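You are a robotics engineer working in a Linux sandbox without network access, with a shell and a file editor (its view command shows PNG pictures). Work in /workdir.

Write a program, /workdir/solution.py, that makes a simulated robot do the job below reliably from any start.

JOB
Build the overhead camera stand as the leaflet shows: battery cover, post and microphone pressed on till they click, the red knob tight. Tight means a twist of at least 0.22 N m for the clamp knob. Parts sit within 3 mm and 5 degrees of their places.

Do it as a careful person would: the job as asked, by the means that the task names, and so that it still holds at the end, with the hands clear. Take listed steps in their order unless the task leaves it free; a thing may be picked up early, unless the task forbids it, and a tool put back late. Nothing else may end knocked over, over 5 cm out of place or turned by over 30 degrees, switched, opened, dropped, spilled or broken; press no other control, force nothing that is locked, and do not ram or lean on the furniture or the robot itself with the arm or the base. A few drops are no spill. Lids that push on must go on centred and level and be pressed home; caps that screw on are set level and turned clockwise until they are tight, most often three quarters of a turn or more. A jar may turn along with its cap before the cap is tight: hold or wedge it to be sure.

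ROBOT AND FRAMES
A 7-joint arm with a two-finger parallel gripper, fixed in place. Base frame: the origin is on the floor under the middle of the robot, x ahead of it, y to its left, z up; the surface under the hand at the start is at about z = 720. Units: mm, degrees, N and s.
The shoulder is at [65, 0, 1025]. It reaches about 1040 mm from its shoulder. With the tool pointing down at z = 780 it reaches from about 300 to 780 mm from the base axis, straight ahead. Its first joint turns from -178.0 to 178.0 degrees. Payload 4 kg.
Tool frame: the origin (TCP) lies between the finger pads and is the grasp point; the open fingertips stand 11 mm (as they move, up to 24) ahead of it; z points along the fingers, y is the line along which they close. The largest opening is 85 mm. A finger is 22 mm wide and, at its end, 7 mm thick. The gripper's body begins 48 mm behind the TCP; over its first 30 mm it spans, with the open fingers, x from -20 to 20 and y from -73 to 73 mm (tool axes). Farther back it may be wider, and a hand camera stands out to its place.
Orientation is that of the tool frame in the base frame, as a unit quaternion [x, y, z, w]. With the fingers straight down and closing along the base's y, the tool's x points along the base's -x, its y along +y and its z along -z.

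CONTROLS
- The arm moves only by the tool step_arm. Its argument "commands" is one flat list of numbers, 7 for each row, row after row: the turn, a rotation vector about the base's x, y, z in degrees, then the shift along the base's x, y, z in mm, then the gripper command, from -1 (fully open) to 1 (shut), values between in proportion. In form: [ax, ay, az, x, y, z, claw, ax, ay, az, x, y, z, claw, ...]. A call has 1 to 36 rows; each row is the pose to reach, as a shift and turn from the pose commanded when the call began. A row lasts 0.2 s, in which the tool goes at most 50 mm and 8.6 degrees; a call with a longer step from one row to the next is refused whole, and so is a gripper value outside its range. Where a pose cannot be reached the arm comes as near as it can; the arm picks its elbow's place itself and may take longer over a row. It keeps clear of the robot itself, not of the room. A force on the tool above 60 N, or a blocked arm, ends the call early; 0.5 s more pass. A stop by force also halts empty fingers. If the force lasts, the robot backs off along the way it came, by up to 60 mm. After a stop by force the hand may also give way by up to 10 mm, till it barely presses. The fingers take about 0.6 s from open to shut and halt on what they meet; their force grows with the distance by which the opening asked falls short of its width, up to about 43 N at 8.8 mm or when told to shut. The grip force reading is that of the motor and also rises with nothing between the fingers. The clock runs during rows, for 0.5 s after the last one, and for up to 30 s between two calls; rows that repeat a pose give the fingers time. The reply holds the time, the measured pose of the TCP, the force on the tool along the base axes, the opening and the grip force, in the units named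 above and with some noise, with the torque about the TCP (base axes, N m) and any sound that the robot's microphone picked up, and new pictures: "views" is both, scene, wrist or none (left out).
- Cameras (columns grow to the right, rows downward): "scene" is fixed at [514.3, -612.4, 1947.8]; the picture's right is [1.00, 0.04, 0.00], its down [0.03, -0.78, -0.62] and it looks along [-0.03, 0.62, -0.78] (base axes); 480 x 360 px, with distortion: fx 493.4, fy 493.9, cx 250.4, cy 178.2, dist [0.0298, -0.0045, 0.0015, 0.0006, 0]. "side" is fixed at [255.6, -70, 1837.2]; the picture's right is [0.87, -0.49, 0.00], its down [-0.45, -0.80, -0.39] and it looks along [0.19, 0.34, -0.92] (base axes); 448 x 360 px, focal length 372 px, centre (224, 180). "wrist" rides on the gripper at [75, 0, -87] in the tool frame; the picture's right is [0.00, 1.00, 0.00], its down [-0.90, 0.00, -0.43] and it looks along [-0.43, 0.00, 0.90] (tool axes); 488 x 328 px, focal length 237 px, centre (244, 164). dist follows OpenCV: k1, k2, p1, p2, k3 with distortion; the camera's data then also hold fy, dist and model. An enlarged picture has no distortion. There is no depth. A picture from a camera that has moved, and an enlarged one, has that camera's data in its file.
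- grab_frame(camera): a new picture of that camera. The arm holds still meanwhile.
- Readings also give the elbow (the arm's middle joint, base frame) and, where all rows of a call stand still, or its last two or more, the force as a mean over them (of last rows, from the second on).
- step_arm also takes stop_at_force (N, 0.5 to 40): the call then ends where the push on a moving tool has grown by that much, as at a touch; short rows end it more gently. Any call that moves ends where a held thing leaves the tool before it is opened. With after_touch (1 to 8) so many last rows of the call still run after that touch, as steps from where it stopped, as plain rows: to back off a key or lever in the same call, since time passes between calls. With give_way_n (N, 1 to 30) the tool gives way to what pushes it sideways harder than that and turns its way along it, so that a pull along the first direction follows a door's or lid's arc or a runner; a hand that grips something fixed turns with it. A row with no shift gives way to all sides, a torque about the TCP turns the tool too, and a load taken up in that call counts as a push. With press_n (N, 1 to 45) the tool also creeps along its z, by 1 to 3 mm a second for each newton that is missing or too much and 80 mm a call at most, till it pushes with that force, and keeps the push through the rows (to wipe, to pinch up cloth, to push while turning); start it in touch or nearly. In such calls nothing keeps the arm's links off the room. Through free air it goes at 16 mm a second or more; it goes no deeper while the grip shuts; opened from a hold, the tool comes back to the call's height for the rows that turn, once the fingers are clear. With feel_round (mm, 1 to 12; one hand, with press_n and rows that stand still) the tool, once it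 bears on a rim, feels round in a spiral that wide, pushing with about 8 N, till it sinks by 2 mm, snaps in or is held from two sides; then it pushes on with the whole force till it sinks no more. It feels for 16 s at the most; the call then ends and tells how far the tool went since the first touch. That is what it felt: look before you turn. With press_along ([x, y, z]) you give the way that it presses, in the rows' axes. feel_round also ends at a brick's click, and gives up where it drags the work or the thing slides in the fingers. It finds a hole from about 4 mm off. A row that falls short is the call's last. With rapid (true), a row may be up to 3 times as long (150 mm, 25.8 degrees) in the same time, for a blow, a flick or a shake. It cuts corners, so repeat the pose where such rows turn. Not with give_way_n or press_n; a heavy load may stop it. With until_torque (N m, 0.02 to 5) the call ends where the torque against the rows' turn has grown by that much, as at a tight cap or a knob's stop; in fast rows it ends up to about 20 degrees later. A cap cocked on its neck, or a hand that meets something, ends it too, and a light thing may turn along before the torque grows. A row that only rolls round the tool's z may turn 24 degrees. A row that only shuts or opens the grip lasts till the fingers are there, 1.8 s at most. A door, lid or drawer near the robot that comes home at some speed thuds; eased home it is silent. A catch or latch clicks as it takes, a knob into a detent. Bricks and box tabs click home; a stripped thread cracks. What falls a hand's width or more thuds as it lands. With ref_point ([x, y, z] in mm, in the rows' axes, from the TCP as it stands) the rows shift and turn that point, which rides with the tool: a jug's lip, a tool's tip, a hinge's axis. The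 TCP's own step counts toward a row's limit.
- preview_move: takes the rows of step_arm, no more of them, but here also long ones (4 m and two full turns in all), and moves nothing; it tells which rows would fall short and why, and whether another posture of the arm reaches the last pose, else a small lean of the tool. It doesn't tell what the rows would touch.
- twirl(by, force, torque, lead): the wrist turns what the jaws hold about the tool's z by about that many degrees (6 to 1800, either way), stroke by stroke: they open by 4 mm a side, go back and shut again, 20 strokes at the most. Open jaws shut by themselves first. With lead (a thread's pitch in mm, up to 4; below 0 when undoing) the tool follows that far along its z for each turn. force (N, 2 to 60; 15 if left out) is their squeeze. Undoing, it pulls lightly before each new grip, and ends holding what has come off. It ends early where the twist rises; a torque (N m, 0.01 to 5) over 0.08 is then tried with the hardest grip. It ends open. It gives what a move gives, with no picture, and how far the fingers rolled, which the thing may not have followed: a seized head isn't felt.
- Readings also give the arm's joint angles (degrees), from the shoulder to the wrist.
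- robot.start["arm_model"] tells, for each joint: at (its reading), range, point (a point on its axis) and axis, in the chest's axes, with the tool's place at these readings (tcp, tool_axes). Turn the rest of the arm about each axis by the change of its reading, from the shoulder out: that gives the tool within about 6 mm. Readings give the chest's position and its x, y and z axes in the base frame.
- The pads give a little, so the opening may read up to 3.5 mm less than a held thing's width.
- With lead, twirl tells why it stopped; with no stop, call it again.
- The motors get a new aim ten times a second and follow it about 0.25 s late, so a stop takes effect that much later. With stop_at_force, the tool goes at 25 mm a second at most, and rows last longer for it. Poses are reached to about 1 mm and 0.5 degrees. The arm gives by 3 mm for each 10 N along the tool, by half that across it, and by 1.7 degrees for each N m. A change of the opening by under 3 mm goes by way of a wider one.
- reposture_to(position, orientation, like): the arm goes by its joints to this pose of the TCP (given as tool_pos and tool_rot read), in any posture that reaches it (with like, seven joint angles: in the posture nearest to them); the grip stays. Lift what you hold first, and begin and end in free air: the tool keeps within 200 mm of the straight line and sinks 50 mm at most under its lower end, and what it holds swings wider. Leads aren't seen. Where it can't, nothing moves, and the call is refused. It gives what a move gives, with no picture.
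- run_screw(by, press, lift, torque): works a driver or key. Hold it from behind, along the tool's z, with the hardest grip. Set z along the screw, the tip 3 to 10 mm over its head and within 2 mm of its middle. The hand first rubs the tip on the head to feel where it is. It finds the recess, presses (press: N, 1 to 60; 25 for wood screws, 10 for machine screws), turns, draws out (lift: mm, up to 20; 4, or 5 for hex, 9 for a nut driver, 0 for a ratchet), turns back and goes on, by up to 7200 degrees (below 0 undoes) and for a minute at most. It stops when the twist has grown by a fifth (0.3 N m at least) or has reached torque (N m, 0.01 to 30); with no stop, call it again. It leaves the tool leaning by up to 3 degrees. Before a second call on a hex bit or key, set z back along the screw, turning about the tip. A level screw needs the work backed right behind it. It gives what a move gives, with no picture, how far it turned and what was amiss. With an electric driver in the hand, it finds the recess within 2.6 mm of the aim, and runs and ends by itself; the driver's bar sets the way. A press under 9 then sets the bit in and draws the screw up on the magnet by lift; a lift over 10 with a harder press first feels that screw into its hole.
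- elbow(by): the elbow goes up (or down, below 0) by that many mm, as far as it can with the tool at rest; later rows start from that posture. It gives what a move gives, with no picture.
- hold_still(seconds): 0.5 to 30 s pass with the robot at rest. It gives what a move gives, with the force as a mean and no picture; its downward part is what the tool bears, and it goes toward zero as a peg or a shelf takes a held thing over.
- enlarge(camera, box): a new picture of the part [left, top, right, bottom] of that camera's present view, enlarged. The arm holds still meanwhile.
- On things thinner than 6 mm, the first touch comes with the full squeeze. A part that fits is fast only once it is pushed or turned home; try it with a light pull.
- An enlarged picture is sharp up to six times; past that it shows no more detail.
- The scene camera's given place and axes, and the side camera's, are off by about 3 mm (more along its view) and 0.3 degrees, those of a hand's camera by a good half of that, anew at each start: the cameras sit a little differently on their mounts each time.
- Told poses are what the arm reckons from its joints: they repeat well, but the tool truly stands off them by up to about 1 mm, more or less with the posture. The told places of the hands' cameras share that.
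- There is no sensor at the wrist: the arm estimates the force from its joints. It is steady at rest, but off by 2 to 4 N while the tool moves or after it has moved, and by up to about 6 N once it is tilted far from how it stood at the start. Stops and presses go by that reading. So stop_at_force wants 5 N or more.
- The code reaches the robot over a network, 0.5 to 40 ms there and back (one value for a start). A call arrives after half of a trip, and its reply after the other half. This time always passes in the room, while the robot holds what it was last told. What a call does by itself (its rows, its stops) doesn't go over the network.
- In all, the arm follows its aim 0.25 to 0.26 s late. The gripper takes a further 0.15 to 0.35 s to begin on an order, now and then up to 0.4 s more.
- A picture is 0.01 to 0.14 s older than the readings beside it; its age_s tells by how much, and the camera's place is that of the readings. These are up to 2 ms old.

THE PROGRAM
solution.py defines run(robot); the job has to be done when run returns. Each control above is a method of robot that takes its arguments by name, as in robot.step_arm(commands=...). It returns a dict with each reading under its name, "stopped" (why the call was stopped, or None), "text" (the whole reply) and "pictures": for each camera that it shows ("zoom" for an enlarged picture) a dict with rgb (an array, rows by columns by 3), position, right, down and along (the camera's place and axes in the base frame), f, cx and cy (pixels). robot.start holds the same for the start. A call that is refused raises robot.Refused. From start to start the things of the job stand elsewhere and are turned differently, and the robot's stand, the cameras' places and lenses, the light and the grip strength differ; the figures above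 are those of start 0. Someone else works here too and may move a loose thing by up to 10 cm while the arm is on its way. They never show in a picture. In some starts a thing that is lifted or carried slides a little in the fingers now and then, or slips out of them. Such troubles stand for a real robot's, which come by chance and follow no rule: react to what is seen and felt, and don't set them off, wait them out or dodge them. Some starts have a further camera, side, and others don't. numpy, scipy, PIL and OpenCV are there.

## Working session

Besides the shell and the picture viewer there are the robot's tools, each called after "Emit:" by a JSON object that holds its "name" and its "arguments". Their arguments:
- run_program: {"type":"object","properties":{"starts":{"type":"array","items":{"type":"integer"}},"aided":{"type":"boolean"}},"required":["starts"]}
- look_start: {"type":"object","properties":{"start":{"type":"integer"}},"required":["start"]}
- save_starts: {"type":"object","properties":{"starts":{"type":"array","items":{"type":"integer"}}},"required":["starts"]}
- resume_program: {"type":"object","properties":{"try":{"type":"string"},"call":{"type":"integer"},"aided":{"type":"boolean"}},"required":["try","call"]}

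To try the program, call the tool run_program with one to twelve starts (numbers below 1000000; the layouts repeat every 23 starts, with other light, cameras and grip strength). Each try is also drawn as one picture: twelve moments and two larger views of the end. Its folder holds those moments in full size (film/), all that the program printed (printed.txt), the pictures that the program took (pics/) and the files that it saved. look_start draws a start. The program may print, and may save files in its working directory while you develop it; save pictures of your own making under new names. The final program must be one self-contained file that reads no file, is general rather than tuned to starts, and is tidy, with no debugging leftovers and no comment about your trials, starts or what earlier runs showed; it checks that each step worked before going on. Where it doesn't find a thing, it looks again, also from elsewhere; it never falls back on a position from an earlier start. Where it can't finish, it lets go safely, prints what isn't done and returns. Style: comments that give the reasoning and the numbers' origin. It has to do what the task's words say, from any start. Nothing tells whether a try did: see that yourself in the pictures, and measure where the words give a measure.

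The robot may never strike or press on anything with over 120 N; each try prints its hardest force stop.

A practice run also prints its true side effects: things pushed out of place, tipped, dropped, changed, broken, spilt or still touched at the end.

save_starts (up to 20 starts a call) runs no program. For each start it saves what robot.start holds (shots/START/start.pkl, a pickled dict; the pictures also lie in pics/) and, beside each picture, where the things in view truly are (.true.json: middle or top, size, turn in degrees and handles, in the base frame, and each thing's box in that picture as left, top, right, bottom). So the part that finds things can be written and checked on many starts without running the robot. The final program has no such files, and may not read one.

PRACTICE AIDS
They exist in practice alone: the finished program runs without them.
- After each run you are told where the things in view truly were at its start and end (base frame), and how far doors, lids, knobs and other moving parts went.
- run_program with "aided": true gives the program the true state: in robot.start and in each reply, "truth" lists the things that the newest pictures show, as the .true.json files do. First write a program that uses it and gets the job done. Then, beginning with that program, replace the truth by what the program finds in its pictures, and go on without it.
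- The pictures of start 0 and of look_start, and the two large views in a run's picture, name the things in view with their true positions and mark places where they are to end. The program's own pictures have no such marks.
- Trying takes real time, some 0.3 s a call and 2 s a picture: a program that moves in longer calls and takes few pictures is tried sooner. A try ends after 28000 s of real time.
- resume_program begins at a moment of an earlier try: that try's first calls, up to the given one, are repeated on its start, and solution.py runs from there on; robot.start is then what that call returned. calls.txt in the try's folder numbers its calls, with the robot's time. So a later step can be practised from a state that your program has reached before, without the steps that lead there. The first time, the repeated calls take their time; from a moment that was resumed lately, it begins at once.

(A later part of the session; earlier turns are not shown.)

```bash
cd /workdir && cat src/a_geom.py src/b_models.py
```

```text
"""Builds the overhead camera stand, step by step as its leaflet shows.

Every part has a small 3D model. The models are searched for in pictures by
colour and outline and then fitted to the edges, which gives a part's full pose
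to a few tenths of a millimetre: loose, in the hand, or in its place. The same
models, with one of the hand, are used to choose grips and ways that touch
nothing else. A part that lies or is out of the upright hand's reach is first
stood on a free spot. Each part is lowered by touch, pressed or screwed where the
job says so, and looked at again before the next one is fetched.

Units: mm, degrees, N. A pose is a 4 x 4 matrix into the robot's base frame.
"""
import contextlib
import functools
import itertools
import re

import cv2
import numpy as np
from scipy.spatial import cKDTree
from scipy.spatial.transform import Rotation

UP = np.array([0.0, 0.0, 1.0])


# ---------------------------------------------------------------- geometry

def unit(v):
    return v / np.maximum(np.linalg.norm(v, axis=-1, keepdims=True), 1e-9)


def shift(x=0.0, y=0.0, z=0.0):
    pose = np.eye(4)
    pose[:3, 3] = x, y, z
    return pose


def turn(x=0.0, y=0.0, z=0.0):
    """The pose of a rotation vector."""
    pose = np.eye(4)
    pose[:3, :3] = cv2.Rodrigues(np.radians([float(x), float(y), float(z)]))[0]
    return pose


def inverse(pose):
    return np.linalg.inv(pose)


def carry(pose, points):
    return np.asarray(points, float) @ pose[:3, :3].T + pose[:3, 3]


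def turn_between(a, b):
    """The rotation vector, in base axes, that takes pose a to pose b."""
    return Rotation.from_matrix(b[:3, :3] @ a[:3, :3].T).as_rotvec(degrees=True)


def nudged(pose, pivot, rotation, translation=(0, 0, 0)):
    """The pose turned about a point and then shifted, both in base axes."""
    return shift(*(pivot + translation)) @ turn(*rotation) @ shift(*-pivot) @ pose


def heading(v):
    return np.degrees(np.arctan2(v[1], v[0]))


def angle(a, b):
    return np.degrees(np.arccos(np.clip(unit(a) @ unit(b), -1, 1)))


def wrapped(degrees, period=360.0):
    return (degrees + period / 2) % period - period / 2


def swing(a, b):
    """The shortest rotation vector that takes direction a to direction b."""
    return unit(np.cross(a, b)) * angle(a, b)


def spaced(corners, spacing):
    """Evenly spaced points on a closed polygon, with its direction at each."""
    sides = np.roll(corners, -1, 0) - corners
    lengths = np.linalg.norm(sides, axis=1)
    ends = np.cumsum(lengths)
    count = max(int(ends[-1] / spacing), 6)
    along = (np.arange(count) + 0.5) * ends[-1] / count
    side = np.searchsorted(ends, along)
    direction = sides[side] / lengths[side, None]
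    return corners[side] + direction * (along - ends[side] + lengths[side])[:, None], direction


class Solid:
    """A convex piece of a model. It is drawn from its corners; as an obstacle
    it counts as the box or upright cylinder round them."""

    def __init__(self, corners, colour, is_round):
        self.corners, self.colour, self.is_round = np.array(corners, float), colour, is_round
        low, high = self.corners.min(0), self.corners.max(0)
        self.middle, self.half = (low + high) / 2, (high - low) / 2


def box(xs, ys, zs, colour=None, rounding=0.0):
    """A box; a single number for xs or ys is a half width about zero."""
    spans = [(-s, s) if np.isscalar(s) else sorted(s) for s in (xs, ys, zs)]
    corners = np.array(list(itertools.product(*[(a + rounding, b - rounding) for a, b in spans])))
    if rounding:
        octant = unit(np.array(list(itertools.product((0.0, 1.0, 2.4), repeat=3)))[1:])
        outward = np.sign(corners - corners.mean(0))
        corners = (corners[:, None] + rounding * outward[:, None] * octant).reshape(-1, 3)
    return Solid(corners, colour, False)


def circle(radius, z, x=0.0, y=0.0):
    a = np.linspace(0, 2 * np.pi, 48, endpoint=False)
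    return np.stack([x + radius * np.cos(a), y + radius * np.sin(a), z + 0 * a], 1)


def oblong(half_x, half_y, z, x=0.0, y=0.0):
    return np.array([[x + i * half_x, y + j * half_y, z] for i, j in ((1, 1), (-1, 1), (-1, -1), (1, -1))])


def lathe(profile, colour=None, x=0.0, y=0.0):
    """A turned piece from its (radius, height) profile."""
    return Solid(np.vstack([circle(r, z, x, y) for r, z in profile]), colour, True)


def rod(radius, zs, colour=None, x=0.0, y=0.0):
    return lathe([(radius, z) for z in zs], colour, x, y)


class Model:
    """Solids, and the rims (holes, prints, creases) seen from above and below.
    plain: lines on its top that show no edge, but would if it were upside down."""

    def __init__(self, solids, above=(), below=(), plain=(), coarsest=6.0):
        self.solids, self.plain = solids, plain
        self.rims = [(rim, 1) for rim in above] + [(rim, -1) for rim in below]
        self.corners = np.vstack([s.corners for s in solids])
        low, high = self.corners.min(0), self.corners.max(0)
        self.middle, self.size = (low + high) / 2, high - low
        self.radius = np.linalg.norm(self.corners - self.middle, axis=1).max()
        self.spacing = np.clip(self.radius / 30, 1.2, 3.0)  # of the edge points that a fit uses
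        self.bulk = Bulk([(self, np.eye(4))])
        self.skin = Skin(solids, coarsest)

    def edges(self, eye, spacing):
        """Points on the edges that an eye (in the model's frame) sees, the
        direction across each (outward on an outline), and whose it is: the
        index of a solid, or after these of a rim."""
        found = []
        for index, solid in enumerate(self.solids):
            ahead = unit(solid.middle - eye)
            right = unit(np.array([ahead[1], -ahead[0] + 1e-6, 0.0]))
            seen = (solid.corners - eye) @ np.array([right, np.cross(ahead, right), ahead]).T
            flat = (1000 * seen[:, :2] / seen[:, 2:]).astype(np.float32)
            hull = cv2.convexHull(flat, returnPoints=False)[:, 0]
            found.append((*spaced(solid.corners[hull], spacing), index))
        for index, (rim, side) in enumerate(self.rims, len(self.solids)):
            if side * unit(eye - rim[0])[2] > 0.15:
                found.append((*spaced(rim, spacing), index))
        points = np.vstack([f[0] for f in found])
        across = unit(np.cross(np.vstack([f[1] for f in found]), points - eye))
        owner = np.concatenate([np.full(len(f[0]), f[2]) for f in found])
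        # A convex piece cannot hide its own outline.
        hidden = self.bulk.hides(points, eye) & (np.arange(len(self.solids))[:, None] != owner)
        shown = ~hidden.any(0)
        return points[shown], across[shown], owner[shown]


class Skin:
    """Dots all over some solids, to measure how near these come to other things."""

    def __init__(self, solids, coarsest):
        self.middles = np.array([s.middle for s in solids])
        self.radii = np.array([np.linalg.norm(s.half) for s in solids])
        patches = []
        for solid, spacing in zip(solids, np.clip(self.radii / 5, 5, coarsest)):
            dots = np.array(list(itertools.product(*[np.linspace(-1, 1, int(2 * h / spacing) + 2) for h in solid.half])))
            dots = dots[np.abs(dots).max(1) == 1]
            if solid.is_round:
                dots[:, :2] = unit(dots[:, :2]) * np.abs(dots[:, :2]).max(1, keepdims=True)
            # A corner could poke in between sparse dots, so those stand off a little.
            patches.append(solid.middle + dots * (solid.half + max(spacing / 2 - 3, 0)))
        self.dots = np.vstack(patches)
        self.owners = np.repeat(np.arange(len(solids)), [len(p) for p in patches])


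class Bulk:
    """The room that some posed models take up, as boxes and cylinders."""

    def __init__(self, posed):
        pieces = [(s, pose) for model, pose in posed for s in model.solids]
        self.axes = np.array([pose[:3, :3] for _, pose in pieces]).reshape(-1, 3, 3)
        self.middle = np.array([carry(pose, s.middle) for s, pose in pieces]).reshape(-1, 1, 3)
        self.half = np.array([s.half for s, _ in pieces]).reshape(-1, 1, 3)
        self.is_round = np.array([s.is_round for s, _ in pieces], bool)

    @property
    def tops(self):
        return self.middle[:, 0, 2] + (np.abs(self.axes[:, 2]) * self.half[:, 0]).sum(1)

    def distances(self, points, which=slice(None)):
        """From each piece to each point; below zero inside."""
        local = (points - self.middle[which]) @ self.axes[which]
        half, is_round = self.half[which], self.is_round[which]
        out = np.abs(local) - half
        out[is_round, :, 0] = np.hypot(local[is_round, :, 0], local[is_round, :, 1]) - half[is_round, :, 0]
        out[is_round, :, 1] = -1e3
        return np.linalg.norm(np.maximum(out, 0), axis=2) + np.minimum(out.max(2), 0)

    def gap(self, skin, pose, enough=25.0):
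        """The least room between the pieces and a posed skin, up to `enough`."""
        near = self.distances(carry(pose, skin.middles)) < skin.radii + enough
        dots = carry(pose, skin.dots[near.any(0)[skin.owners]])
        return self.distances(dots, near.any(1)).min(initial=enough)

    def hides(self, points, eye):
        """For each piece and point: does the piece stand between it and the eye?"""
        start = (points - self.middle) @ self.axes
        way = unit(eye - points) @ self.axes + 1e-9
        a, b = (-self.half - start) / way, (self.half - start) / way
        enter, leave = np.minimum(a, b).max(2), np.maximum(a, b).min(2)
        if self.is_round.any():
            s, w = start[self.is_round, :, :2], way[self.is_round, :, :2]
            ww, sw = (w * w).sum(2), (s * w).sum(2)
            chord = np.sqrt(np.maximum(sw ** 2 - ww * ((s * s).sum(2) - self.half[self.is_round, :, 0] ** 2), 0))
            enter[self.is_round] = np.maximum(enter[self.is_round], (-sw - chord) / ww)
            leave[self.is_round] = np.minimum(leave[self.is_round], (-sw + chord) / ww)
        # Merely grazing a piece, as an edge does where two pieces join, hides nothing.
        return np.minimum(leave, np.linalg.norm(eye - points, axis=1)) - np.maximum(enter, 0) > 0.4


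# ------------------------------------------------------------------ models
# Sizes are measured from enlarged pictures of the parts. Each part's origin is
# under its middle (the boom's: under its square hole), with z up as it is built in.

BOARD = Model([box(390, 150, (-12, 0), "wood", 2), box((-207.6, -172.4), (52.4, 87.6), (0, 28), "wood"),
               rod(13.6, (0, 14), "wood", -350, 70),
               rod(12, (0, 8), "wood", 190, -70), rod(3.7, (8, 16), "wood", 190, -70)],
              above=[oblong(10.7, 10.7, 28, -190, 70)], coarsest=20)
TABLE = Model([box(2000, 2000, (-60, -12))], coarsest=500)  # in the board's frame

BASE = Model([box(130, 80, (0, 12), "dark", 3),
              box((-47, -13), (18, 52), (12, 40), "dark", 1),
              box((27, 93), (-67.5, -32.5), (12, 30), "dark"),
              rod(13.6, (12, 28), "dark", -95, -50)],
             above=[oblong(35.2, 35.2, 12.4, 88, 35), oblong(10.7, 10.7, 39.8, -30, 35),
                    oblong(33, 17.5, 30, 60, -50), circle(13.6, 30, 44.5, -50), circle(13.6, 30, 75.5, -50),
                    circle(13.6, 28, -95, -50), circle(10.8, 28, -95, -50)])

BATTERY = Model([lathe([(12, 0), (12.9, 1), (12.9, 36)], "green"),
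                 lathe([(12.9, 36), (12.9, 47.7), (12, 48.7)], "copper"), rod(3.3, (48.7, 50))],
                above=[circle(12, 48.7)])
COVER = Model([box(36.5, 21.1, (0, 56), "blue", 0.6)],
              above=[oblong(36.3, 20.9, 56)], below=[oblong(34, 18.5, 0)], plain=[oblong(34, 18.5, 56)])
POST = Model([box(10, 10, (0, 26), None, 1), box(16, 16, (26, 34), None, 1), box(10, 10, (34, 147.5), None, 1),
              lathe([(4, 147.5), (4, 162), (3, 163)])],
             above=[oblong(8.6, 8.6, 147.5), oblong(15.4, 15.4, 34)], below=[oblong(9.4, 9.4, 0), oblong(15.4, 15.4, 26)])
SLEEVE = Model([box(15.5, 15.5, (0, 92), "orange", 0.8)],
               above=[oblong(10.8, 10.8, 92)], below=[oblong(10.8, 10.8, 0)])
BOOM = Model([box(17.5, 17.5, (0, 22), "dark", 0.8), box((17.5, 150), 25, (0, 10), "dark", 0.5),
              box((-84, -17.5), 14, (0, 10), "dark", 0.5), box((93, 150), (22, 25), (10, 16), "dark"),
              box((93, 150), (-25, -22), (10, 16), "dark"), lathe([(4, 10), (4, 36.5), (2.5, 38)], None, -68)],
             above=[oblong(11, 11, 22), circle(13.8, 10, 57), circle(16, 10, 118)],
             below=[oblong(11, 11, 0), circle(13.8, 0, 57), circle(16, 0, 118)])
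WASHER = Model([rod(16, (0, 3))], above=[circle(4.5, 3)], below=[circle(4.5, 0)])
KNOB = Model([rod(11, (0, 12), "red"), lathe([(16.8, 12), (18.3, 13.5), (18.3, 24), (16.3, 26)], "red")],
             below=[circle(4.5, 0)])
WEIGHT = Model([lathe([(19, 0), (20, 1), (20, 21), (19, 22)], "brass")],
               above=[circle(5.8, 22), circle(19, 22)], below=[circle(5.8, 0), circle(19, 0)])
LAMP = Model([lathe([(11.8, 0), (13, 1.2), (13, 12)], "white"), lathe([(19, 12), (19, 28), (16, 32)], "yellow")],
             above=[circle(5, 32), circle(16, 32)])
CAMERA = Model([lathe([(13.5, 0), (15, 1.5), (15, 16)], "dark"), box(29, 21, (16, 44), "white", 3),
                box(23, 16, (44, 44.3), "black")])
MIC = Model([lathe([(8, 0), (9, 1), (9, 55)], "black"), lathe([(9, 55), (9, 73), (7, 75)])],
            above=[circle(7, 75)])
FOAM = Model([lathe([(14, 0), (17, 3), (17, 28), (16, 33), (13, 37.5), (7, 40)], "purple")],
             below=[circle(10, 0)], plain=[circle(10, 40)])
# An A3 sheet with five by three framed pictures, leaning back by 27 degrees from its lower edge.
LEAFLET = Model([box(210, (0, 297), (-4, 0), "busy")], coarsest=15,
                above=[oblong(x, y, 0, y=142.5) for x, y in ((41, 133.5), (122, 133.5), (203, 133.5), (203, 44.5))])
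LEAFLET_LEAN = turn(x=63)
LEAFLET_FOOT = Model([box(210, (0, 193), (0, 2))], coarsest=10)
BASE_ON_BOARD = shift(0, 55)
# Board, base and the base's white pad as they look from afar.
WORKPLACE = Model([box(390, 150, (-12, 0), "wood"), box(130, (-25, 135), (0, 12), "dark"),
                   box((53, 123), (55, 125), (12, 13), "white")])


def squashed(model, width):
    """A soft part's model as it looks between pads that far apart."""
    return Model([Solid(s.corners * (1, width / model.size[1], 1), s.colour, s.is_round) for s in model.solids])


def fingertips(opening):
    """How far the tips stand ahead of the TCP: 11 to 24 mm, as they swing on links 57 mm long."""
    return min(np.sqrt(57.15 ** 2 - (opening / 2 - 5) ** 2) - 32.2, 24.0)


@functools.lru_cache(None)
def hand(opening):
    """The hand in the tool frame, at an opening in whole millimetres."""
    tip, half = fingertips(opening), opening / 2
    # From the fingertip back: the pad's end, the pad, its two knuckles, the two links.
    finger = ((11, half, half + 7.5, tip, tip - 7), (11, half, half + 14, tip - 7, tip - 38),
              (19.5, half + 2, half + 16, tip - 40, tip - 52), (14, half + 12, half + 33, tip - 40, tip - 62),
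              (19.5, half / 2 + 8, half + 10, tip - 52, -50), (14, 30, half / 4 + 63, tip - 62, -95))
    # The palm, the wrist, its cable box, the hand camera and that camera's bracket.
    body = [box(20, 42, (-100, -48)), rod(38, (-135, -100)), rod(46, (-355, -135)), box((-55, -32), 25, (-122, -83)),
            box((64, 98), 15, (-118, -84)), box((35, 75), 45, (-170, -118))]
    return Model([box(wide, (side * inner, side * outer), (near, far))
                  for side in (-1, 1) for wide, inner, outer, near, far in finger] + body, coarsest=14)


@functools.lru_cache(None)
def fingers(opening):
    """What the hand camera sees of the hand: the fingers and the palm."""
    return Model(hand(opening).solids[:13], coarsest=50)


class Part:
    """A kind of part.

    colours: what to search the bench for.
    sides: how often it repeats in a full turn about z (0: round).
    rests: the turns from upright in which it can lie still on a flat surface.
    widths: across its y and, if it can be gripped that way too, across its x.
    waist: between which heights the pads can take it.
    depth: how far the fingertips reach down over its top to fit it. That is as
        deep as the stand leaves room for when the part is home.
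    reversible: it is the same upside down.
    handles: where else it can be taken out of a tight spot, each as (x, width across y).
    """

    def __init__(self, name, model, colours, sides, rests, widths, waist, depth, reversible=False, handles=()):
        self.name, self.model, self.colours, self.sides = name, model, colours, sides
        self.rests = [np.eye(4)] + [turn(*r) for r in rests]
        self.widths, self.waist, self.depth = widths, waist, depth
        self.reversible, self.handles = reversible, dict(handles)
        self.top = max(s.middle[2] + s.half[2] for s in model.solids if (abs(s.middle) < s.half)[:2].all())

    def spins(self):
        """The turns about z after which it looks the same."""
        return range(0, 360, 360 // self.sides if self.sides else 15)


LYING, ON_FLANK, ON_HEAD = (0, 90, 0), (90, 0, 0), (0, 180, 0)
PARTS = {p.name: p for p in (
    Part("cover", COVER, ("blue",), 2, [LYING, ON_FLANK, ON_HEAD], (42, 73), (8, 50), 28),
    Part("sleeve", SLEEVE, ("orange",), 4, [LYING], (31, 31), (20, 84), 24, reversible=True),
    Part("foam", FOAM, ("purple",), 0, [LYING, ON_HEAD], (34,), (12, 26), 28),
    Part("knob", KNOB, ("red",), 0, [(0, 61, 0), LYING, ON_HEAD], (38,), (17, 20), 13),
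    Part("first battery", BATTERY, ("green", "copper"), 0, [LYING], (26,), (16, 42), 25),
    Part("second battery", BATTERY, ("green", "copper"), 0, [LYING], (26,), (16, 42), 25),
    Part("boom", BOOM, ("dark",), 1, [(0, 174.2, 0)], (35,), (8, 16), 19,
         handles=[(-40, 28), (40, 50), (80, 50), (125, 50)]),
    Part("lamp", LAMP, ("yellow",), 0, [(0, 60, 0), LYING, ON_HEAD], (38,), (17, 23), 17),
    Part("weight", WEIGHT, ("brass",), 0, [LYING], (40,), (9, 14), 16, reversible=True),
    Part("mic", MIC, ("busy",), 0, [LYING], (18,), (25, 65), 32),
    Part("washer", WASHER, ("busy",), 0, [], (32,), (1.5, 1.5), 8, reversible=True),
    Part("camera", CAMERA, ("busy",), 2, [(0, 49, 0), LYING, ON_FLANK, ON_HEAD], (42, 58), (25, 35), 19),
    Part("post", POST, ("busy",), 4, [(0, 93, 0)], (20, 20), (11, 135), 45))}
# The board has a cup for the microphone and a peg for the washer.
HOLDERS = {PARTS["mic"]: (-350, 70, 14), PARTS["washer"]: (190, -70, 10)}


class Step:
    """A picture of the leaflet.

    host: the part that this one goes on (None: the base). place: its origin in the host's frame.
    bears: how far over that place the hand can take it by lowering alone.
    entries: the heights over that at which it could land on a rim or a tip.
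    roll: how the wrist is best turned for it.
    """

    def __init__(self, name, host, place, entries, clicks=False, bears=0.0, roll=0):
        self.part, self.host, self.place = PARTS[name], PARTS.get(host), shift(*place)
        self.entries, self.clicks, self.bears, self.roll = entries, clicks, bears, roll


THREAD_PITCH, THREAD_LENGTH = 1.25, 7.5  # M8; how far the knob runs down from where it first bears
STEPS = {step.part.name: step for step in (
    Step("first battery", None, (44.5, -50, 12), [18]),
    Step("second battery", None, (75.5, -50, 12), [18]),
    Step("cover", None, (60, -50, 12), [50, 18], clicks=True),
    Step("post", None, (-30, 35, 13.3), [27], clicks=True),
    Step("sleeve", "post", (0, 0, 34.7), [128, 113]),
    Step("boom", "post", (0, 0, 126.7), [36, 21]),
    # The fingertips stand 5 mm past it, so it slides the last of the way by itself.
    Step("washer", "post", (0, 0, 148.7), [9.5], bears=4.5),
    # Set on with the wrist wound back, so that the first stroke is a long one.
    Step("knob", "post", (0, 0, 151.5), [4], bears=THREAD_LENGTH, roll=120),
    Step("weight", "boom", (-68, 0, 10), [28]),
    Step("lamp", "boom", (57, 0, -2), [12]),
    Step("camera", "boom", (118, 0, -6), [16, 6]),
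    Step("mic", None, (-95, -50, 12), [16], clicks=True),
    # Squeezed oval, it only takes the microphone's tip unless it is pushed.
    Step("foam", "mic", (0, 0, 49), [4], bears=22))}
```

```bash
cd /workdir && cat src/c_vision.py src/d_bench.py
```

```text
# ------------------------------------------------------------------ vision

# Hue, saturation and brightness (1: the grey table) of each paint. The ranges are
# wide because faces seen at a slant mirror the wood, and flat tops the lamps.
COLOURS = {"wood": ((24, 42), (0.2, 0.55), (0.5, 9)), "green": ((65, 150), (0.2, 2), (0.15, 9)),
           "copper": ((22, 38), (0.55, 2), (0.3, 9)), "orange": ((12, 29), (0.52, 2), (0.2, 9)),
           "blue": ((205, 245), (0.25, 2), (0.1, 9)), "purple": ((255, 305), (0.18, 2), (0.15, 9)),
           "red": ((-15, 10), (0.3, 2), (0.2, 9)), "brass": ((30, 52), (0.48, 2), (0.3, 9)),
           "yellow": ((44, 60), (0.5, 2), (0.4, 9)), "dark": (None, (-1, 0.35), (-1, 0.65)),
           "white": (None, (-1, 0.22), (0.75, 9)), "black": (None, (-1, 2), (-1, 0.8))}
DIRECTIONS = 8


def within(value, span, soft):
    return np.clip(0.5 + np.minimum(value - span[0], span[1] - value) / soft, 0, 1)


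class View:
    """A picture, the pose of the camera that took it, and what may hide things in it."""

    def __init__(self, picture, pose, screens=()):
        self.rgb = cv2.GaussianBlur(picture["rgb"].astype(np.float32), (0, 0), 0.7)
        self.f = picture["f"]
        # The camera's data count from a pixel's corner, OpenCV from its middle.
        self.centre = np.array([picture["cx"], picture["cy"]]) - 0.5
        self.limit = np.array(self.rgb.shape[1::-1]) - 1
        self.pose, self.screens = pose, list(screens)
        # Until the table has been found: most of the room is grey.
        self.grey = np.median(self.rgb.reshape(-1, 3), 0)
        self.maps = {}  # in bytes, as a survey keeps some thirty for each view

    @property
    def eye(self):
        return self.pose[:3, 3]

    def pixels(self, points):
        seen = (points - self.eye) @ self.pose[:3, :3]
        return self.centre + self.f * seen[..., :2] / np.maximum(seen[..., 2:], 1.0)

    def grain(self, point):
        """Millimetres to a pixel at that point."""
        return max((point - self.eye) @ self.pose[:3, 2], 1.0) / self.f

    def sees(self, points, others=()):
        at = self.pixels(points)
        inside = ((at > 2) & (at < self.limit - 2)).all(1)
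        if inside.any():
            inside[inside] = ~Bulk(self.screens + list(others)).hides(points[inside], self.eye).any(0)
        return inside

    def shows(self, model, pose, others=()):
        """The share of the model that is in the picture and not hidden (but by what it stands on)."""
        return self.sees(carry(pose, model.skin.dots[::7]) + 3 * UP, others).mean()

    def edges(self, model, pose, spacing, others=()):
        """The model's edges that this picture can show, in the base frame."""
        points, across, owner = model.edges(carry(inverse(pose), self.eye), spacing)
        points, across = carry(pose, points), across @ pose[:3, :3].T
        shown = self.sees(points, others)
        return points[shown], across[shown], owner[shown]

    def sample(self, image, points):
        at = self.pixels(points).astype(np.float32)
        return cv2.remap(image, at[..., 0], at[..., 1], cv2.INTER_LINEAR, borderMode=cv2.BORDER_REPLICATE)

    def painted(self, name, points):
        """How well the picture fits a paint at these points, 0 to 1."""
        return self.sample(self.colour(name), points) / 255

    def slopes(self):
        """For each of eight directions: how clear an edge runs across it, 0 to 255."""
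        if "slopes" not in self.maps:
            level = np.log(cv2.GaussianBlur(self.rgb, (0, 0), 0.7) + 30)
            gx, gy = cv2.Sobel(level, -1, 1, 0, scale=1 / 8), cv2.Sobel(level, -1, 0, 1, scale=1 / 8)
            xx, xy, yy = (gx * gx).sum(2), (gx * gy).sum(2), (gy * gy).sum(2)
            # Most pixels show no edge, so the median is this camera's grain.
            power = (xx + yy) / (8 * np.median(xx + yy) + 1e-4)
            clear = 255 * power ** 2 / (power ** 2 + 1)
            a = np.arange(DIRECTIONS, dtype=np.float32) * np.pi / DIRECTIONS
            shares = [(c * c * xx + 2 * c * s * xy + s * s * yy) / (xx + yy + 1e-9) for c, s in zip(np.cos(a), np.sin(a))]
            self.maps["slopes"] = [np.uint8(clear * share ** 3 + 0.5) for share in shares]
        return self.maps["slopes"]

    def near_edges(self, pixels):
        """The slopes, each spread over that many pixels to either side."""
        size = 2 * int(round(pixels)) + 1
        if size not in self.maps:
            self.maps[size] = np.array([cv2.blur(cv2.dilate(s, np.ones((size, size))), (size, size))
                                        for s in self.slopes()])
        return self.maps[size]

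    def colour(self, name):
        """How well each pixel fits a paint, 0 to 255. "busy" is where edges cross, as
        on print or bare metal and never on the plain table or along its rim."""
        if name == "busy" and name not in self.maps:
            spread = [cv2.blur(s, (21, 21)) for s in self.slopes()]
            crossing = np.max([np.minimum(spread[k], spread[k - DIRECTIONS // 2]) for k in range(DIRECTIONS)], 0)
            self.maps[name] = np.uint8(np.minimum(crossing / 0.12, 255))
        if name not in self.maps:
            hue, saturation, value = cv2.split(cv2.cvtColor(self.rgb / self.grey, cv2.COLOR_RGB2HSV))
            hues, saturations, values = COLOURS[name]
            fits = within(saturation, saturations, 0.1) * within(value, values, 0.15)
            if hues:
                fits *= within(wrapped(hue - np.mean(hues)) + np.mean(hues), hues, 5)
            self.maps[name] = np.uint8(255 * fits + 0.5)
        return self.maps[name]

    def paint(self, model, pose, points, across, owner, inset):
        """For the given edge points: (colour, points just inside, points just outside)."""
        bulk = Bulk([(model, pose)])
        inner, outer = points - inset * across, points + 1.5 * inset * across
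        covered = bulk.hides(inner, self.eye) & (np.arange(len(model.solids))[:, None] != owner)
        bare = ~covered.any(0)
        free = ~bulk.hides(outer + 2 * model.radius * unit(outer - self.eye), self.eye).any(0)
        colours = np.array([s.colour or "" for s in model.solids] + [""] * len(model.rims))[owner]
        return [(c, inner[bare & (colours == c)], outer[free & (colours == c)]) for c in sorted(set(colours) - {""})]


def camera_pose(picture):
    pose = shift(*picture["position"])
    pose[:3, :3] = Rotation.from_matrix(np.array([picture[k] for k in ("right", "down", "along")]).T).as_matrix()
    return pose


def edge_candidates(view, points, across, reach):
    """The three clearest edges across each point: offsets (mm) and clearness (0 to 1)."""
    grain = view.grain(points.mean(0))
    step = max(0.6 * grain, reach / 30)
    count = int(reach / step) + 4
    offsets = np.arange(-count, count + 1) * step
    along = np.cross(across, unit(points - view.eye))[:, None] * max(grain, 0.3)
    line = points[:, None] + offsets[:, None] * across[:, None]
    colour = sum(view.sample(view.rgb, line + k * along) for k in (-2, -1, 0, 1, 2)) / 5
    # The logarithm makes an edge as clear in shade as in light; 30 keeps grain in the dark down.
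    colour = np.log(colour + 30)
    slope = np.linalg.norm(colour[:, 2:] - colour[:, :-2], axis=2)
    before, here, after = slope[:, :-2], slope[:, 1:-1], slope[:, 2:]
    peaks = np.where((here > before) & (here >= after), here, 0)
    place = offsets[2:-2] + step * 0.5 * (after - before) / np.maximum(2 * here - before - after, 1e-6)
    best = np.argsort(-peaks, 1)[:, :3]
    peaks = np.take_along_axis(peaks, best, 1)
    clearness = peaks ** 2 / (peaks ** 2 + 0.06 ** 2) * np.sqrt(peaks / (peaks[:, :1] + 1e-6))
    return np.where(peaks > 0, np.take_along_axis(place, best, 1), 0), clearness


def fit(model, pose, views, spread, reach, others=(), frame=None, mount_spread=np.zeros(6)):
    """The pose that lays the model on the edges in the views.

    spread: how far it may be off, as three turns and three shifts in the given frame
    (else about the model's middle, in base axes). reach: how far to look for edges at first.
    mount_spread: the same for the camera on its mount; the views are then corrected too.
    """
    frame = shift(*carry(pose, model.middle)) if frame is None else frame
    pivot = frame[:3, 3]
    basis = np.kron(np.eye(2), frame[:3, :3]) * np.asarray(spread, float)
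    # The unknowns count in spreads: the model, the mount, and a shift of each picture.
    # That is the arm's own error of about 0.3 mm, which mustn't be taken for a tilt.
    state = np.zeros(12 + 3 * len(views))
    current, told = pose, [view.pose for view in views]
    random = np.random.default_rng(0)
    for window in (reach, max(reach / 2.5, 1.5), 1.2):
        rows, offsets, clearness, noise = [], [], [], []
        for k, view in enumerate(views):
            points, across, _ = view.edges(model, current, model.spacing, others)
            if len(points) < 8:
                continue
            grain = view.grain(points.mean(0))
            found = edge_candidates(view, points, across, max(window, 2.5 * grain))
            row = np.zeros((len(points), len(state)))
            row[:, :6] = np.hstack([np.radians(np.cross(points - pivot, across)), across]) @ basis
            row[:, 6:12] = (np.hstack([np.radians(np.cross(points - view.eye, across)), across])
                            @ np.kron(np.eye(2), view.pose[:3, :3]) * -mount_spread)
            row[:, 12 + 3 * k:15 + 3 * k] = 0.3 * across * (len(views) > 1)
            rows.append(row), offsets.append(found[0]), clearness.append(found[1])
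            noise.append(np.full(len(points), np.hypot(0.2, 0.35 * grain)))
        if not rows:
            break
        rows, offsets, clearness, noise = map(np.concatenate, (rows, offsets, clearness, noise))
        offsets = offsets + (rows @ state)[:, None]
        if window > 2:
            # Trying many poses first keeps a near but wrong edge from catching the fit.
            sizes = np.minimum(1, 0.3 * window / np.sqrt((rows[:, :6] ** 2).mean(0) + 1e-9))
            steps = random.normal(size=(400, 6)) * sizes * np.linspace(0, 1, 400)[:, None] ** 0.5
            tries = state + np.pad(steps, ((0, 0), (0, len(state) - 6)))
            miss = (offsets - (tries @ rows.T)[..., None]) / (window / 4)
            state = tries[(clearness / (1 + miss ** 2)).max(2).sum(1).argmax()]
        for width in np.geomspace(window / 3, window / 6, 6):
            miss = offsets - (rows @ state)[:, None]
            trust = clearness * np.exp(-0.5 * miss ** 2 / (width ** 2 + noise[:, None] ** 2))
            pick = np.arange(len(trust)), trust.argmax(1)
            # Neighbouring points share their errors: six count as one measurement.
            weighted = rows.T * (trust[pick] / (6 * noise ** 2))
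            state = np.linalg.solve(weighted @ rows + np.eye(len(state)), weighted @ offsets[pick])
        change, error = basis @ state[:6], mount_spread * state[6:12]
        current = nudged(pose, pivot, change[:3], change[3:])
        for view, before in zip(views, told):
            view.pose = before @ shift(*error[3:]) @ turn(*error[:3])
    return current


def match(model, pose, views, others=()):
    """How well the views bear the pose out, 0 to 1: the share of the model's
    edges that are there, less for edges that shouldn't be, and for paint that
    is missing inside or spills outside."""
    def edge_at(view, points, across):
        slack = np.hypot(0.7, 0.6 * view.grain(points.mean(0)))
        offsets, clearness = edge_candidates(view, points, across, 2.5 * slack)
        return (clearness * np.exp(-0.5 * (offsets / slack) ** 2)).max(1)

    def mean(values, default):
        return float(np.concatenate(values).mean()) if values else default

    support, inside, outside = [], [], []
    doubt, weight = 0.0, 0.02
    for view in views:
        points, across, owner = view.edges(model, pose, model.spacing, others)
        if len(points) < 8:
            continue
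        support.append(edge_at(view, points, across))
        for line in model.plain:
            dots, along = spaced(carry(pose, line), model.spacing)
            # Seen at a grazing angle, the line merges with the outline.
            squareness = unit(view.eye - dots[0]) @ pose[:3, 2]
            if squareness > 0.25 and view.sees(dots, others).mean() > 0.7:
                doubt += (squareness - 0.25) * edge_at(view, dots, unit(np.cross(along, dots - view.eye))).mean()
                weight += squareness - 0.25
        grain = view.grain(points.mean(0))
        for colour, inner, outer in view.paint(model, pose, points, across, owner, max(2.0, 2 * grain)):
            if len(inner):
                inside.append(view.painted(colour, inner[None])[0])
            if len(outer) and COLOURS.get(colour, [None])[0]:
                outside.append(view.painted(colour, outer[None])[0])
    return (mean(support, 0.0) * (1 - 0.5 * doubt / weight)
            * (0.3 + 0.7 * mean(inside, 1.0)) * (1 - 0.7 * mean(outside, 0.0)))


def scan(model, pose, offsets, views, tolerance):
    """Tries the pose shifted by each offset. Gives the best score and its pose."""
    total, weight = np.zeros(len(offsets)), 0.0
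    spacing = max(model.radius / 12, 3.5)
    for view in views:
        points, across, owner = model.edges(carry(inverse(pose), view.eye), spacing)
        points, across = carry(pose, points), across @ pose[:3, :3].T
        shown = view.sees(points)
        if shown.mean() < 0.3:
            continue
        points, across, owner = points[shown], across[shown], owner[shown]
        moves = (offsets @ view.pose[:3, :3]).T.astype(np.float32)

        def cells(some):
            x, y, z = ((some - view.eye) @ view.pose[:3, :3]).T.astype(np.float32)[:, :, None] + moves[:, None]
            scale = np.float32(view.f) / z
            column, row = (np.clip(v * scale + np.float32(c + 0.5), 0, end).astype(np.int32)
                           for v, c, end in zip((x, y), view.centre, view.limit))
            return row * np.int32(view.limit[0] + 1) + column

        normal = view.pixels(points + across) - view.pixels(points)
        direction = np.round(heading(normal.T) * DIRECTIONS / 180).astype(np.int32) % DIRECTIONS
        edges = view.near_edges(max(1.0, tolerance / view.grain(pose[:3, 3])))
        score = edges.take(cells(points) + direction[:, None] * np.int32(edges[0].size)).mean(0)
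        paints = [p for p in view.paint(model, pose, points, across, owner, 2 * tolerance) if len(p[1]) > 3]
        for colour, inner, outer in paints:
            score += view.colour(colour).take(cells(inner)).mean(0) / len(paints)
            if len(outer) and colour != "white":
                score -= 0.5 * view.colour(colour).take(cells(outer)).mean(0) / len(paints)
        total += shown.mean() * score / 255
        weight += shown.mean()
    best = total.argmax()
    return total[best] / (weight + 0.1), shift(*offsets[best]) @ pose


def grid(xs, ys, step):
    x, y = np.meshgrid(np.arange(xs[0], xs[1] + 1e-6, step), np.arange(ys[0], ys[1] + 1e-6, step))
    return np.stack([x, y, 0 * x], -1)


# ------------------------------------------------------- what stands where

BOARD_TOP = 732.0  # the task's table height and the board's thickness
# Parts that are there match by 0.45 to 0.9; look-alikes by a third at the most.
FOUND, SURE, GONE = 0.4, 0.62, 0.22


class Setback(Exception):
    """Something went wrong that another try may mend."""


class Dropped(Setback):
    """The held part has left the fingers."""


def find_workplace(views):
    """The board's rough pose in some views from afar, or None."""
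    floor = grid((-900, 1000), (-1000, 1000), 10) + BOARD_TOP * UP
    wood = sum(v.painted("wood", floor) * v.sees(floor.reshape(-1, 3)).reshape(floor.shape[:2])
               for v in views)
    wood = cv2.GaussianBlur(wood, (0, 0), 14)
    tries = []
    for _ in range(2):  # a door or floor may be wooden too
        seed = floor.reshape(-1, 3)[wood.argmax()]
        wood[np.linalg.norm(floor - seed, axis=2) < 350] = 0
        offsets = grid((-300, 300), (-120, 120), 20).reshape(-1, 3)
        tries += [scan(WORKPLACE, shift(*seed) @ turn(z=yaw), carry(turn(z=yaw), offsets), views, 10)
                  for yaw in range(0, 360, 3)]
    score, pose = max(tries, key=lambda t: t[0])
    # Edges and colours each count up to 1; the real thing makes about 1.5.
    return fit(WORKPLACE, pose, views[:1], (0.01, 0.01, 2, 15, 15, 0.1), 20) if score > 0.9 else None


def find_leaflet(views, board):
    """The leaflet's rough pose, or None. It stands behind the board, facing it."""
    tries = []
    for x, yaw in itertools.product((-200, 0, 200), range(-45, 46, 3)):
        offsets = grid((-100, 100), (-160, 160), 10).reshape(-1, 3) @ board[:3, :3].T
        tries.append(scan(LEAFLET, board @ shift(x, 310, -12) @ turn(z=yaw) @ LEAFLET_LEAN, offsets, views, 7))
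    score, pose = max(tries, key=lambda t: t[0])
    return fit(LEAFLET, pose, views, (0.01, 0.01, 2, 10, 10, 0.1), 15) if score > 0.7 else None


def flipped(model, pose):
    """The pose upside down, with the same outline from above."""
    if model is BOOM:
        return pose @ shift(z=10) @ turn(x=180)
    return pose @ shift(*model.middle) @ turn(y=180) @ shift(*-model.middle)


def tidied(part, pose):
    """The same pose, told with a reversible part's z up and a round part's y level."""
    if part.reversible and pose[2, 2] < -0.1:
        pose = flipped(part.model, pose)
    return pose if part.sides else pose @ turn(z=heading(pose[2, :2]) + 180)


class Bench:
    """The poses of the board, the base, the leaflet and the parts, as last seen."""

    def __init__(self, board, leaflet):
        self.board, self.base, self.leaflet = board, board @ BASE_ON_BOARD, leaflet
        self.poses = {}  # of the parts that are neither held nor missing
        self.built = []
        self.last_seen = {}  # where each missing part was
        self.snags = []  # tool poses that have been tried in vain

    def things(self, without=None):
        fixed = [(BOARD, self.board), (BASE, self.base), (LEAFLET, self.leaflet),
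                 (LEAFLET_FOOT, self.leaflet @ inverse(LEAFLET_LEAN))]
        return ([thing for thing in fixed if thing[0] is not without]
                + [(part.model, pose) for part, pose in self.poses.items() if part is not without])

    def loose(self):
        return [part for part in self.poses if part not in self.built]

    def middle(self, part):
        return carry(self.poses[part], part.model.middle)

    def seat(self, step):
        return (self.poses[step.host] if step.host else self.base) @ step.place

    def over_seat(self, part, middle):
        """With its middle there, could the part be on its way into its place?"""
        step = STEPS[part.name]
        if step.host and step.host not in self.built:
            return False
        return np.linalg.norm((middle - carry(self.seat(step), part.model.middle))[:2]) < 12

    def lose(self, part):
        self.last_seen[part] = self.middle(part)
        del self.poses[part]

    def move_base(self, pose):
        """The base stands loose on the board, and takes along what is built on it."""
        change, self.base = pose @ inverse(self.base), pose
        for part in self.built:
            self.poses[part] = change @ self.poses[part]

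    def level(self, points):
        """The height of what is under the points: the table, the board, its peg's foot,
        the base's plate or, for points that high, the fitted cover or boom."""
        height = np.full(points.shape[:-1], self.board[2, 3] - 12)
        plates = [(BOARD.solids[0], self.board), (BOARD.solids[3], self.board), (BASE.solids[0], self.base)]
        for plate, pose in plates + self.shelves():
            top = carry(pose, plate.middle)[2] + plate.half[2]
            over = (np.abs(carry(inverse(pose), points) - plate.middle) < plate.half)[..., :2].all(-1)
            height[over & (np.maximum(points[..., 2], BOARD_TOP) > top - 20)] = top
        return height

    def shelves(self):
        """The posed solids high on the stand that are wide enough for a fallen part to stay on."""
        wide = {PARTS["cover"]: COVER.solids[0], PARTS["boom"]: BOOM.solids[1]}
        return [(solid, self.poses[part]) for part, solid in wide.items() if part in self.built]

    def grey(self, views):
        """The colour of the table round the board."""
        rim = carry(self.board, spaced(oblong(420, 170, -12), 10)[0])
        return np.median(np.vstack([v.sample(v.rgb, rim[None])[0][v.sees(rim)] for v in views]), 0)

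    def seeds(self, part, views):
        """Spots where the views agree on the part's colours and nothing known stands."""
        if part in HOLDERS:
            yield carry(self.board, HOLDERS[part])
        cells = grid((-750, 750), (-200, 450), 6)
        off_board = np.linalg.norm(np.maximum(np.abs(cells) - BOARD.solids[0].half, 0), axis=2)
        cells = carry(self.board, cells)
        level = self.level(cells)
        on_board, on_base = np.abs(level - self.board[2, 3]) < 9, level > self.base[2, 3] + 10
        on_pad = (np.abs(carry(inverse(self.base), cells)[..., :2] - (88, 35)) < 42).all(-1)
        # 12 mm up lies inside every part but the flattest, whether it stands or lies.
        cells[..., 2] = level + min(12.0, part.model.size[2])
        flat = cells.reshape(-1, 3)
        total, seen = np.zeros(len(flat)), np.zeros(len(flat))
        others = self.things(part)
        for view in views:
            shown = np.full(view.rgb.shape[:2], 1.0, np.float32)
            for model, pose in view.screens + others:
                dots = carry(pose, model.skin.dots)
                ahead = (dots - view.eye) @ view.pose[:3, 2] > 10
                for index in set(model.skin.owners[ahead]) - ({0} if model in (BOARD, BASE) else set()):
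                    outline = cv2.convexHull(view.pixels(dots[ahead & (model.skin.owners == index)]).astype(np.int32))
                    cv2.fillConvexPoly(shown, outline, 0)
            shown[[0, -1]] = shown[:, [0, -1]] = 0
            if "busy" in part.colours:
                shown = cv2.erode(shown, np.ones((17, 17)))
            weight = view.sample(shown, cells).ravel()
            fits = np.max([view.painted(colour, cells) for colour in part.colours], 0)
            if "busy" in part.colours:
                ground = np.where(on_board, view.painted("wood", cells), view.painted("dark", cells))
                fits = np.where(on_board | on_base & ~on_pad, (fits + 1 - ground) / 1.5, fits)
            total += weight * fits.ravel()
            seen += weight
        presence = (total / (seen + 0.7)).reshape(cells.shape[:2])
        # The base is dark and its pad busy by themselves, and the floor beyond the table is both: they come last.
        if part.colours[0] in ("dark", "busy"):
            presence *= np.where(on_pad if "busy" in part.colours else on_base, 0.4, np.interp(off_board, (100, 300), (1, 0.4)))
        presence = cv2.GaussianBlur(presence, (0, 0), 1.2).ravel()
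        for _ in range(14 if part in self.last_seen else 7):
            if presence.max() < 0.1:
                break
            spot = flat[presence.argmax()]
            presence[np.linalg.norm(flat - spot, axis=1) < 35] = 0
            yield spot
        for (plate, pose), share in itertools.product(self.shelves(), (-0.4, 0.5, 0, -0.8, 0.9)):
            yield carry(pose, plate.middle + plate.half * (share, 0, 1)) + 5 * UP

    def rested(self, model, pose):
        """The pose lowered or raised till the model bears on what is under it."""
        corners = np.vstack([carry(pose, model.corners), pose[:3, 3]])
        return shift(z=(self.level(corners) - corners[:, 2]).max()) @ pose

    def guesses(self, part, seed, views):
        """The best-looking rough poses in which the part could rest over the seed."""
        model, found = part.model, []
        # Over an edge it may rest on either level.
        by_edge = np.ptp(self.level(seed + circle(25, 0))) > 0
        for rest, either in itertools.product(part.rests, (np.min, np.max) if by_edge else (np.max,)):
            corners = carry(rest, model.corners - model.middle)
            low, high = corners.min(0), corners.max(0)
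            erect = abs(rest[2, 2]) > 0.999
            period = 360 if not erect else 360 / part.sides if part.sides else 0
            # Steps of yaw that move the outline by 5 mm at the most.
            steps = int(np.ceil(np.radians(period) * np.hypot(*high[:2]) / 5)) or 1
            around = grid((low[0] - 4, high[0] + 4), (low[1] - 4, high[1] + 4), 3).reshape(-1, 3)
            tries = []
            for yaw in np.arange(steps) * period / steps:
                offsets = carry(turn(z=yaw), around)
                offsets[:, 2] = either(self.level(seed + offsets[:, None] + oblong(8, 8, 0)), axis=1) - self.level(seed)
                pose = shift(*seed[:2], self.level(seed) - low[2]) @ turn(z=yaw) @ rest @ shift(*-model.middle)
                tries.append((*scan(model, pose, offsets, views, 1.6), yaw))
            best = max(tries, key=lambda t: t[0])
            # End for end often looks nearly as good, so that is tried as well.
            rivals = [t for t in tries if abs(wrapped(t[2] - best[2], period or 1)) > period / 3]
            found += [best] + sorted(rivals, key=lambda t: -t[0])[:1]
        found.sort(key=lambda t: -t[0])
        return [t[1] for t in found[:6] if t[0] > 0.75 * found[0][0]]

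    def refined(self, part, pose, views):
        """Fits the part freely, as it may lean on an edge; if that leaves it as good
        as flat in one of its rests, it is fitted again as resting. Gives score and pose."""
        model, others = part.model, self.things(part)
        pose = fit(model, pose, views, (7, 7, 5, 3, 3, 4), 7, others)
        pose = tidied(part, fit(model, pose, views, (4, 4, 3, 2, 2, 2), 3, others))
        # Any stray line would match a model of which only a sliver shows.
        if not any(view.shows(model, pose, others) > 0.45 for view in views):
            return 0.0, pose
        score = match(model, pose, views, others)
        if model.plain or model is BOOM:
            twin = tidied(part, fit(model, flipped(model, pose), views, (4, 4, 3, 2, 2, 2), 4, others))
            score, pose = max((score, pose), (match(model, twin, views, others), twin), key=lambda t: t[0])
        upward = pose[2, :3]
        nearest = min((turn(z=spin)[:3, :3] @ rest[2, :3] for rest in part.rests for spin in part.spins()),
                      key=lambda v: angle(v, upward))
        middle = carry(pose, model.middle)
        flat = self.rested(model, nudged(pose, middle, swing(pose[:3, :3] @ nearest, UP)))
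        if angle(nearest, upward) < 12 and abs(carry(flat, model.middle)[2] - middle[2]) < 5:
            flat = fit(model, flat, views, (0.05, 0.05, 3, 2, 2, 0.1), 3, others)
            flat_score = match(model, flat, views, others)
            dots = carry(flat, model.skin.dots)
            can_lean = np.ptp(self.level(dots)) > 1 or Bulk(others).distances(dots + 5 * UP).min() < 4
            if flat_score > (0.9 if can_lean else 0.6) * score or angle(nearest, upward) < 2:
                return max(score, flat_score), flat
        # Nothing floats or sinks into another thing, but at its own place or on the boom: the models have no holes.
        room = Bulk(others + [(TABLE, self.board)]).distances(carry(pose, model.skin.dots)).min()
        in_hole = self.over_seat(part, middle) or room < 0 and self.level(middle) > BOARD_TOP + 100
        return score * (0.9 if abs(room) < 3.5 or in_hole else 0.65), pose

    def search(self, part, views):
        """The best (score, pose) of the part in the views."""
        best = 0.0, None
        if views and part in self.last_seen and self.over_seat(part, self.last_seen[part]):
            step = STEPS[part.name]  # it may be stuck at any height on its way in
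            heights = np.arange(0, step.bears + step.entries[0] + 4, 3)
            offsets = (grid((-6, 6), (-6, 6), 3).reshape(-1, 1, 3) + heights[:, None] * UP).reshape(-1, 3)
            best = self.refined(part, scan(part.model, self.seat(step), offsets, views, 1.6)[1], views)
        for seed in self.seeds(part, views):
            if best[0] > SURE:
                break
            ring = seed + oblong(15, 15, 10)
            useful = [v for v in views if v.sees(ring).mean() > 0.7]
            # The views that have the spot nearest their middle show the most of a large part.
            useful = sorted(useful, key=lambda v: np.abs(v.pixels(seed) / v.limit - 0.5).max())[:4]
            for guess in self.guesses(part, seed, useful[:3]) if useful else ():
                best = max(best, self.refined(part, guess, useful), key=lambda t: t[0])
        return best

    def review(self, views):
        """Checks the loose parts that the views should show, and looks in
        them for the missing ones. Gives those finds that are doubtful."""
        doubtful = []
        for part in self.loose():
            pose, others = self.poses[part], self.things(part)
            useful = [view for view in views if view.shows(part.model, pose, others) > 0.7]
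            if useful:
                seen = fit(part.model, pose, useful, (1, 1, 2, 2, 2, 1), 4, others)
                if match(part.model, seen, useful, others) < GONE:
                    self.lose(part)
        for part in PARTS.values():
            if part not in self.poses:
                score, pose = self.search(part, views)
                if score > GONE / 2:
                    self.poses[part] = pose
                    if score < (FOUND + SURE) / 2 or sum(view.shows(part.model, pose) > 0.8 for view in views) < 2:
                        doubtful.append(part)
        return doubtful
```

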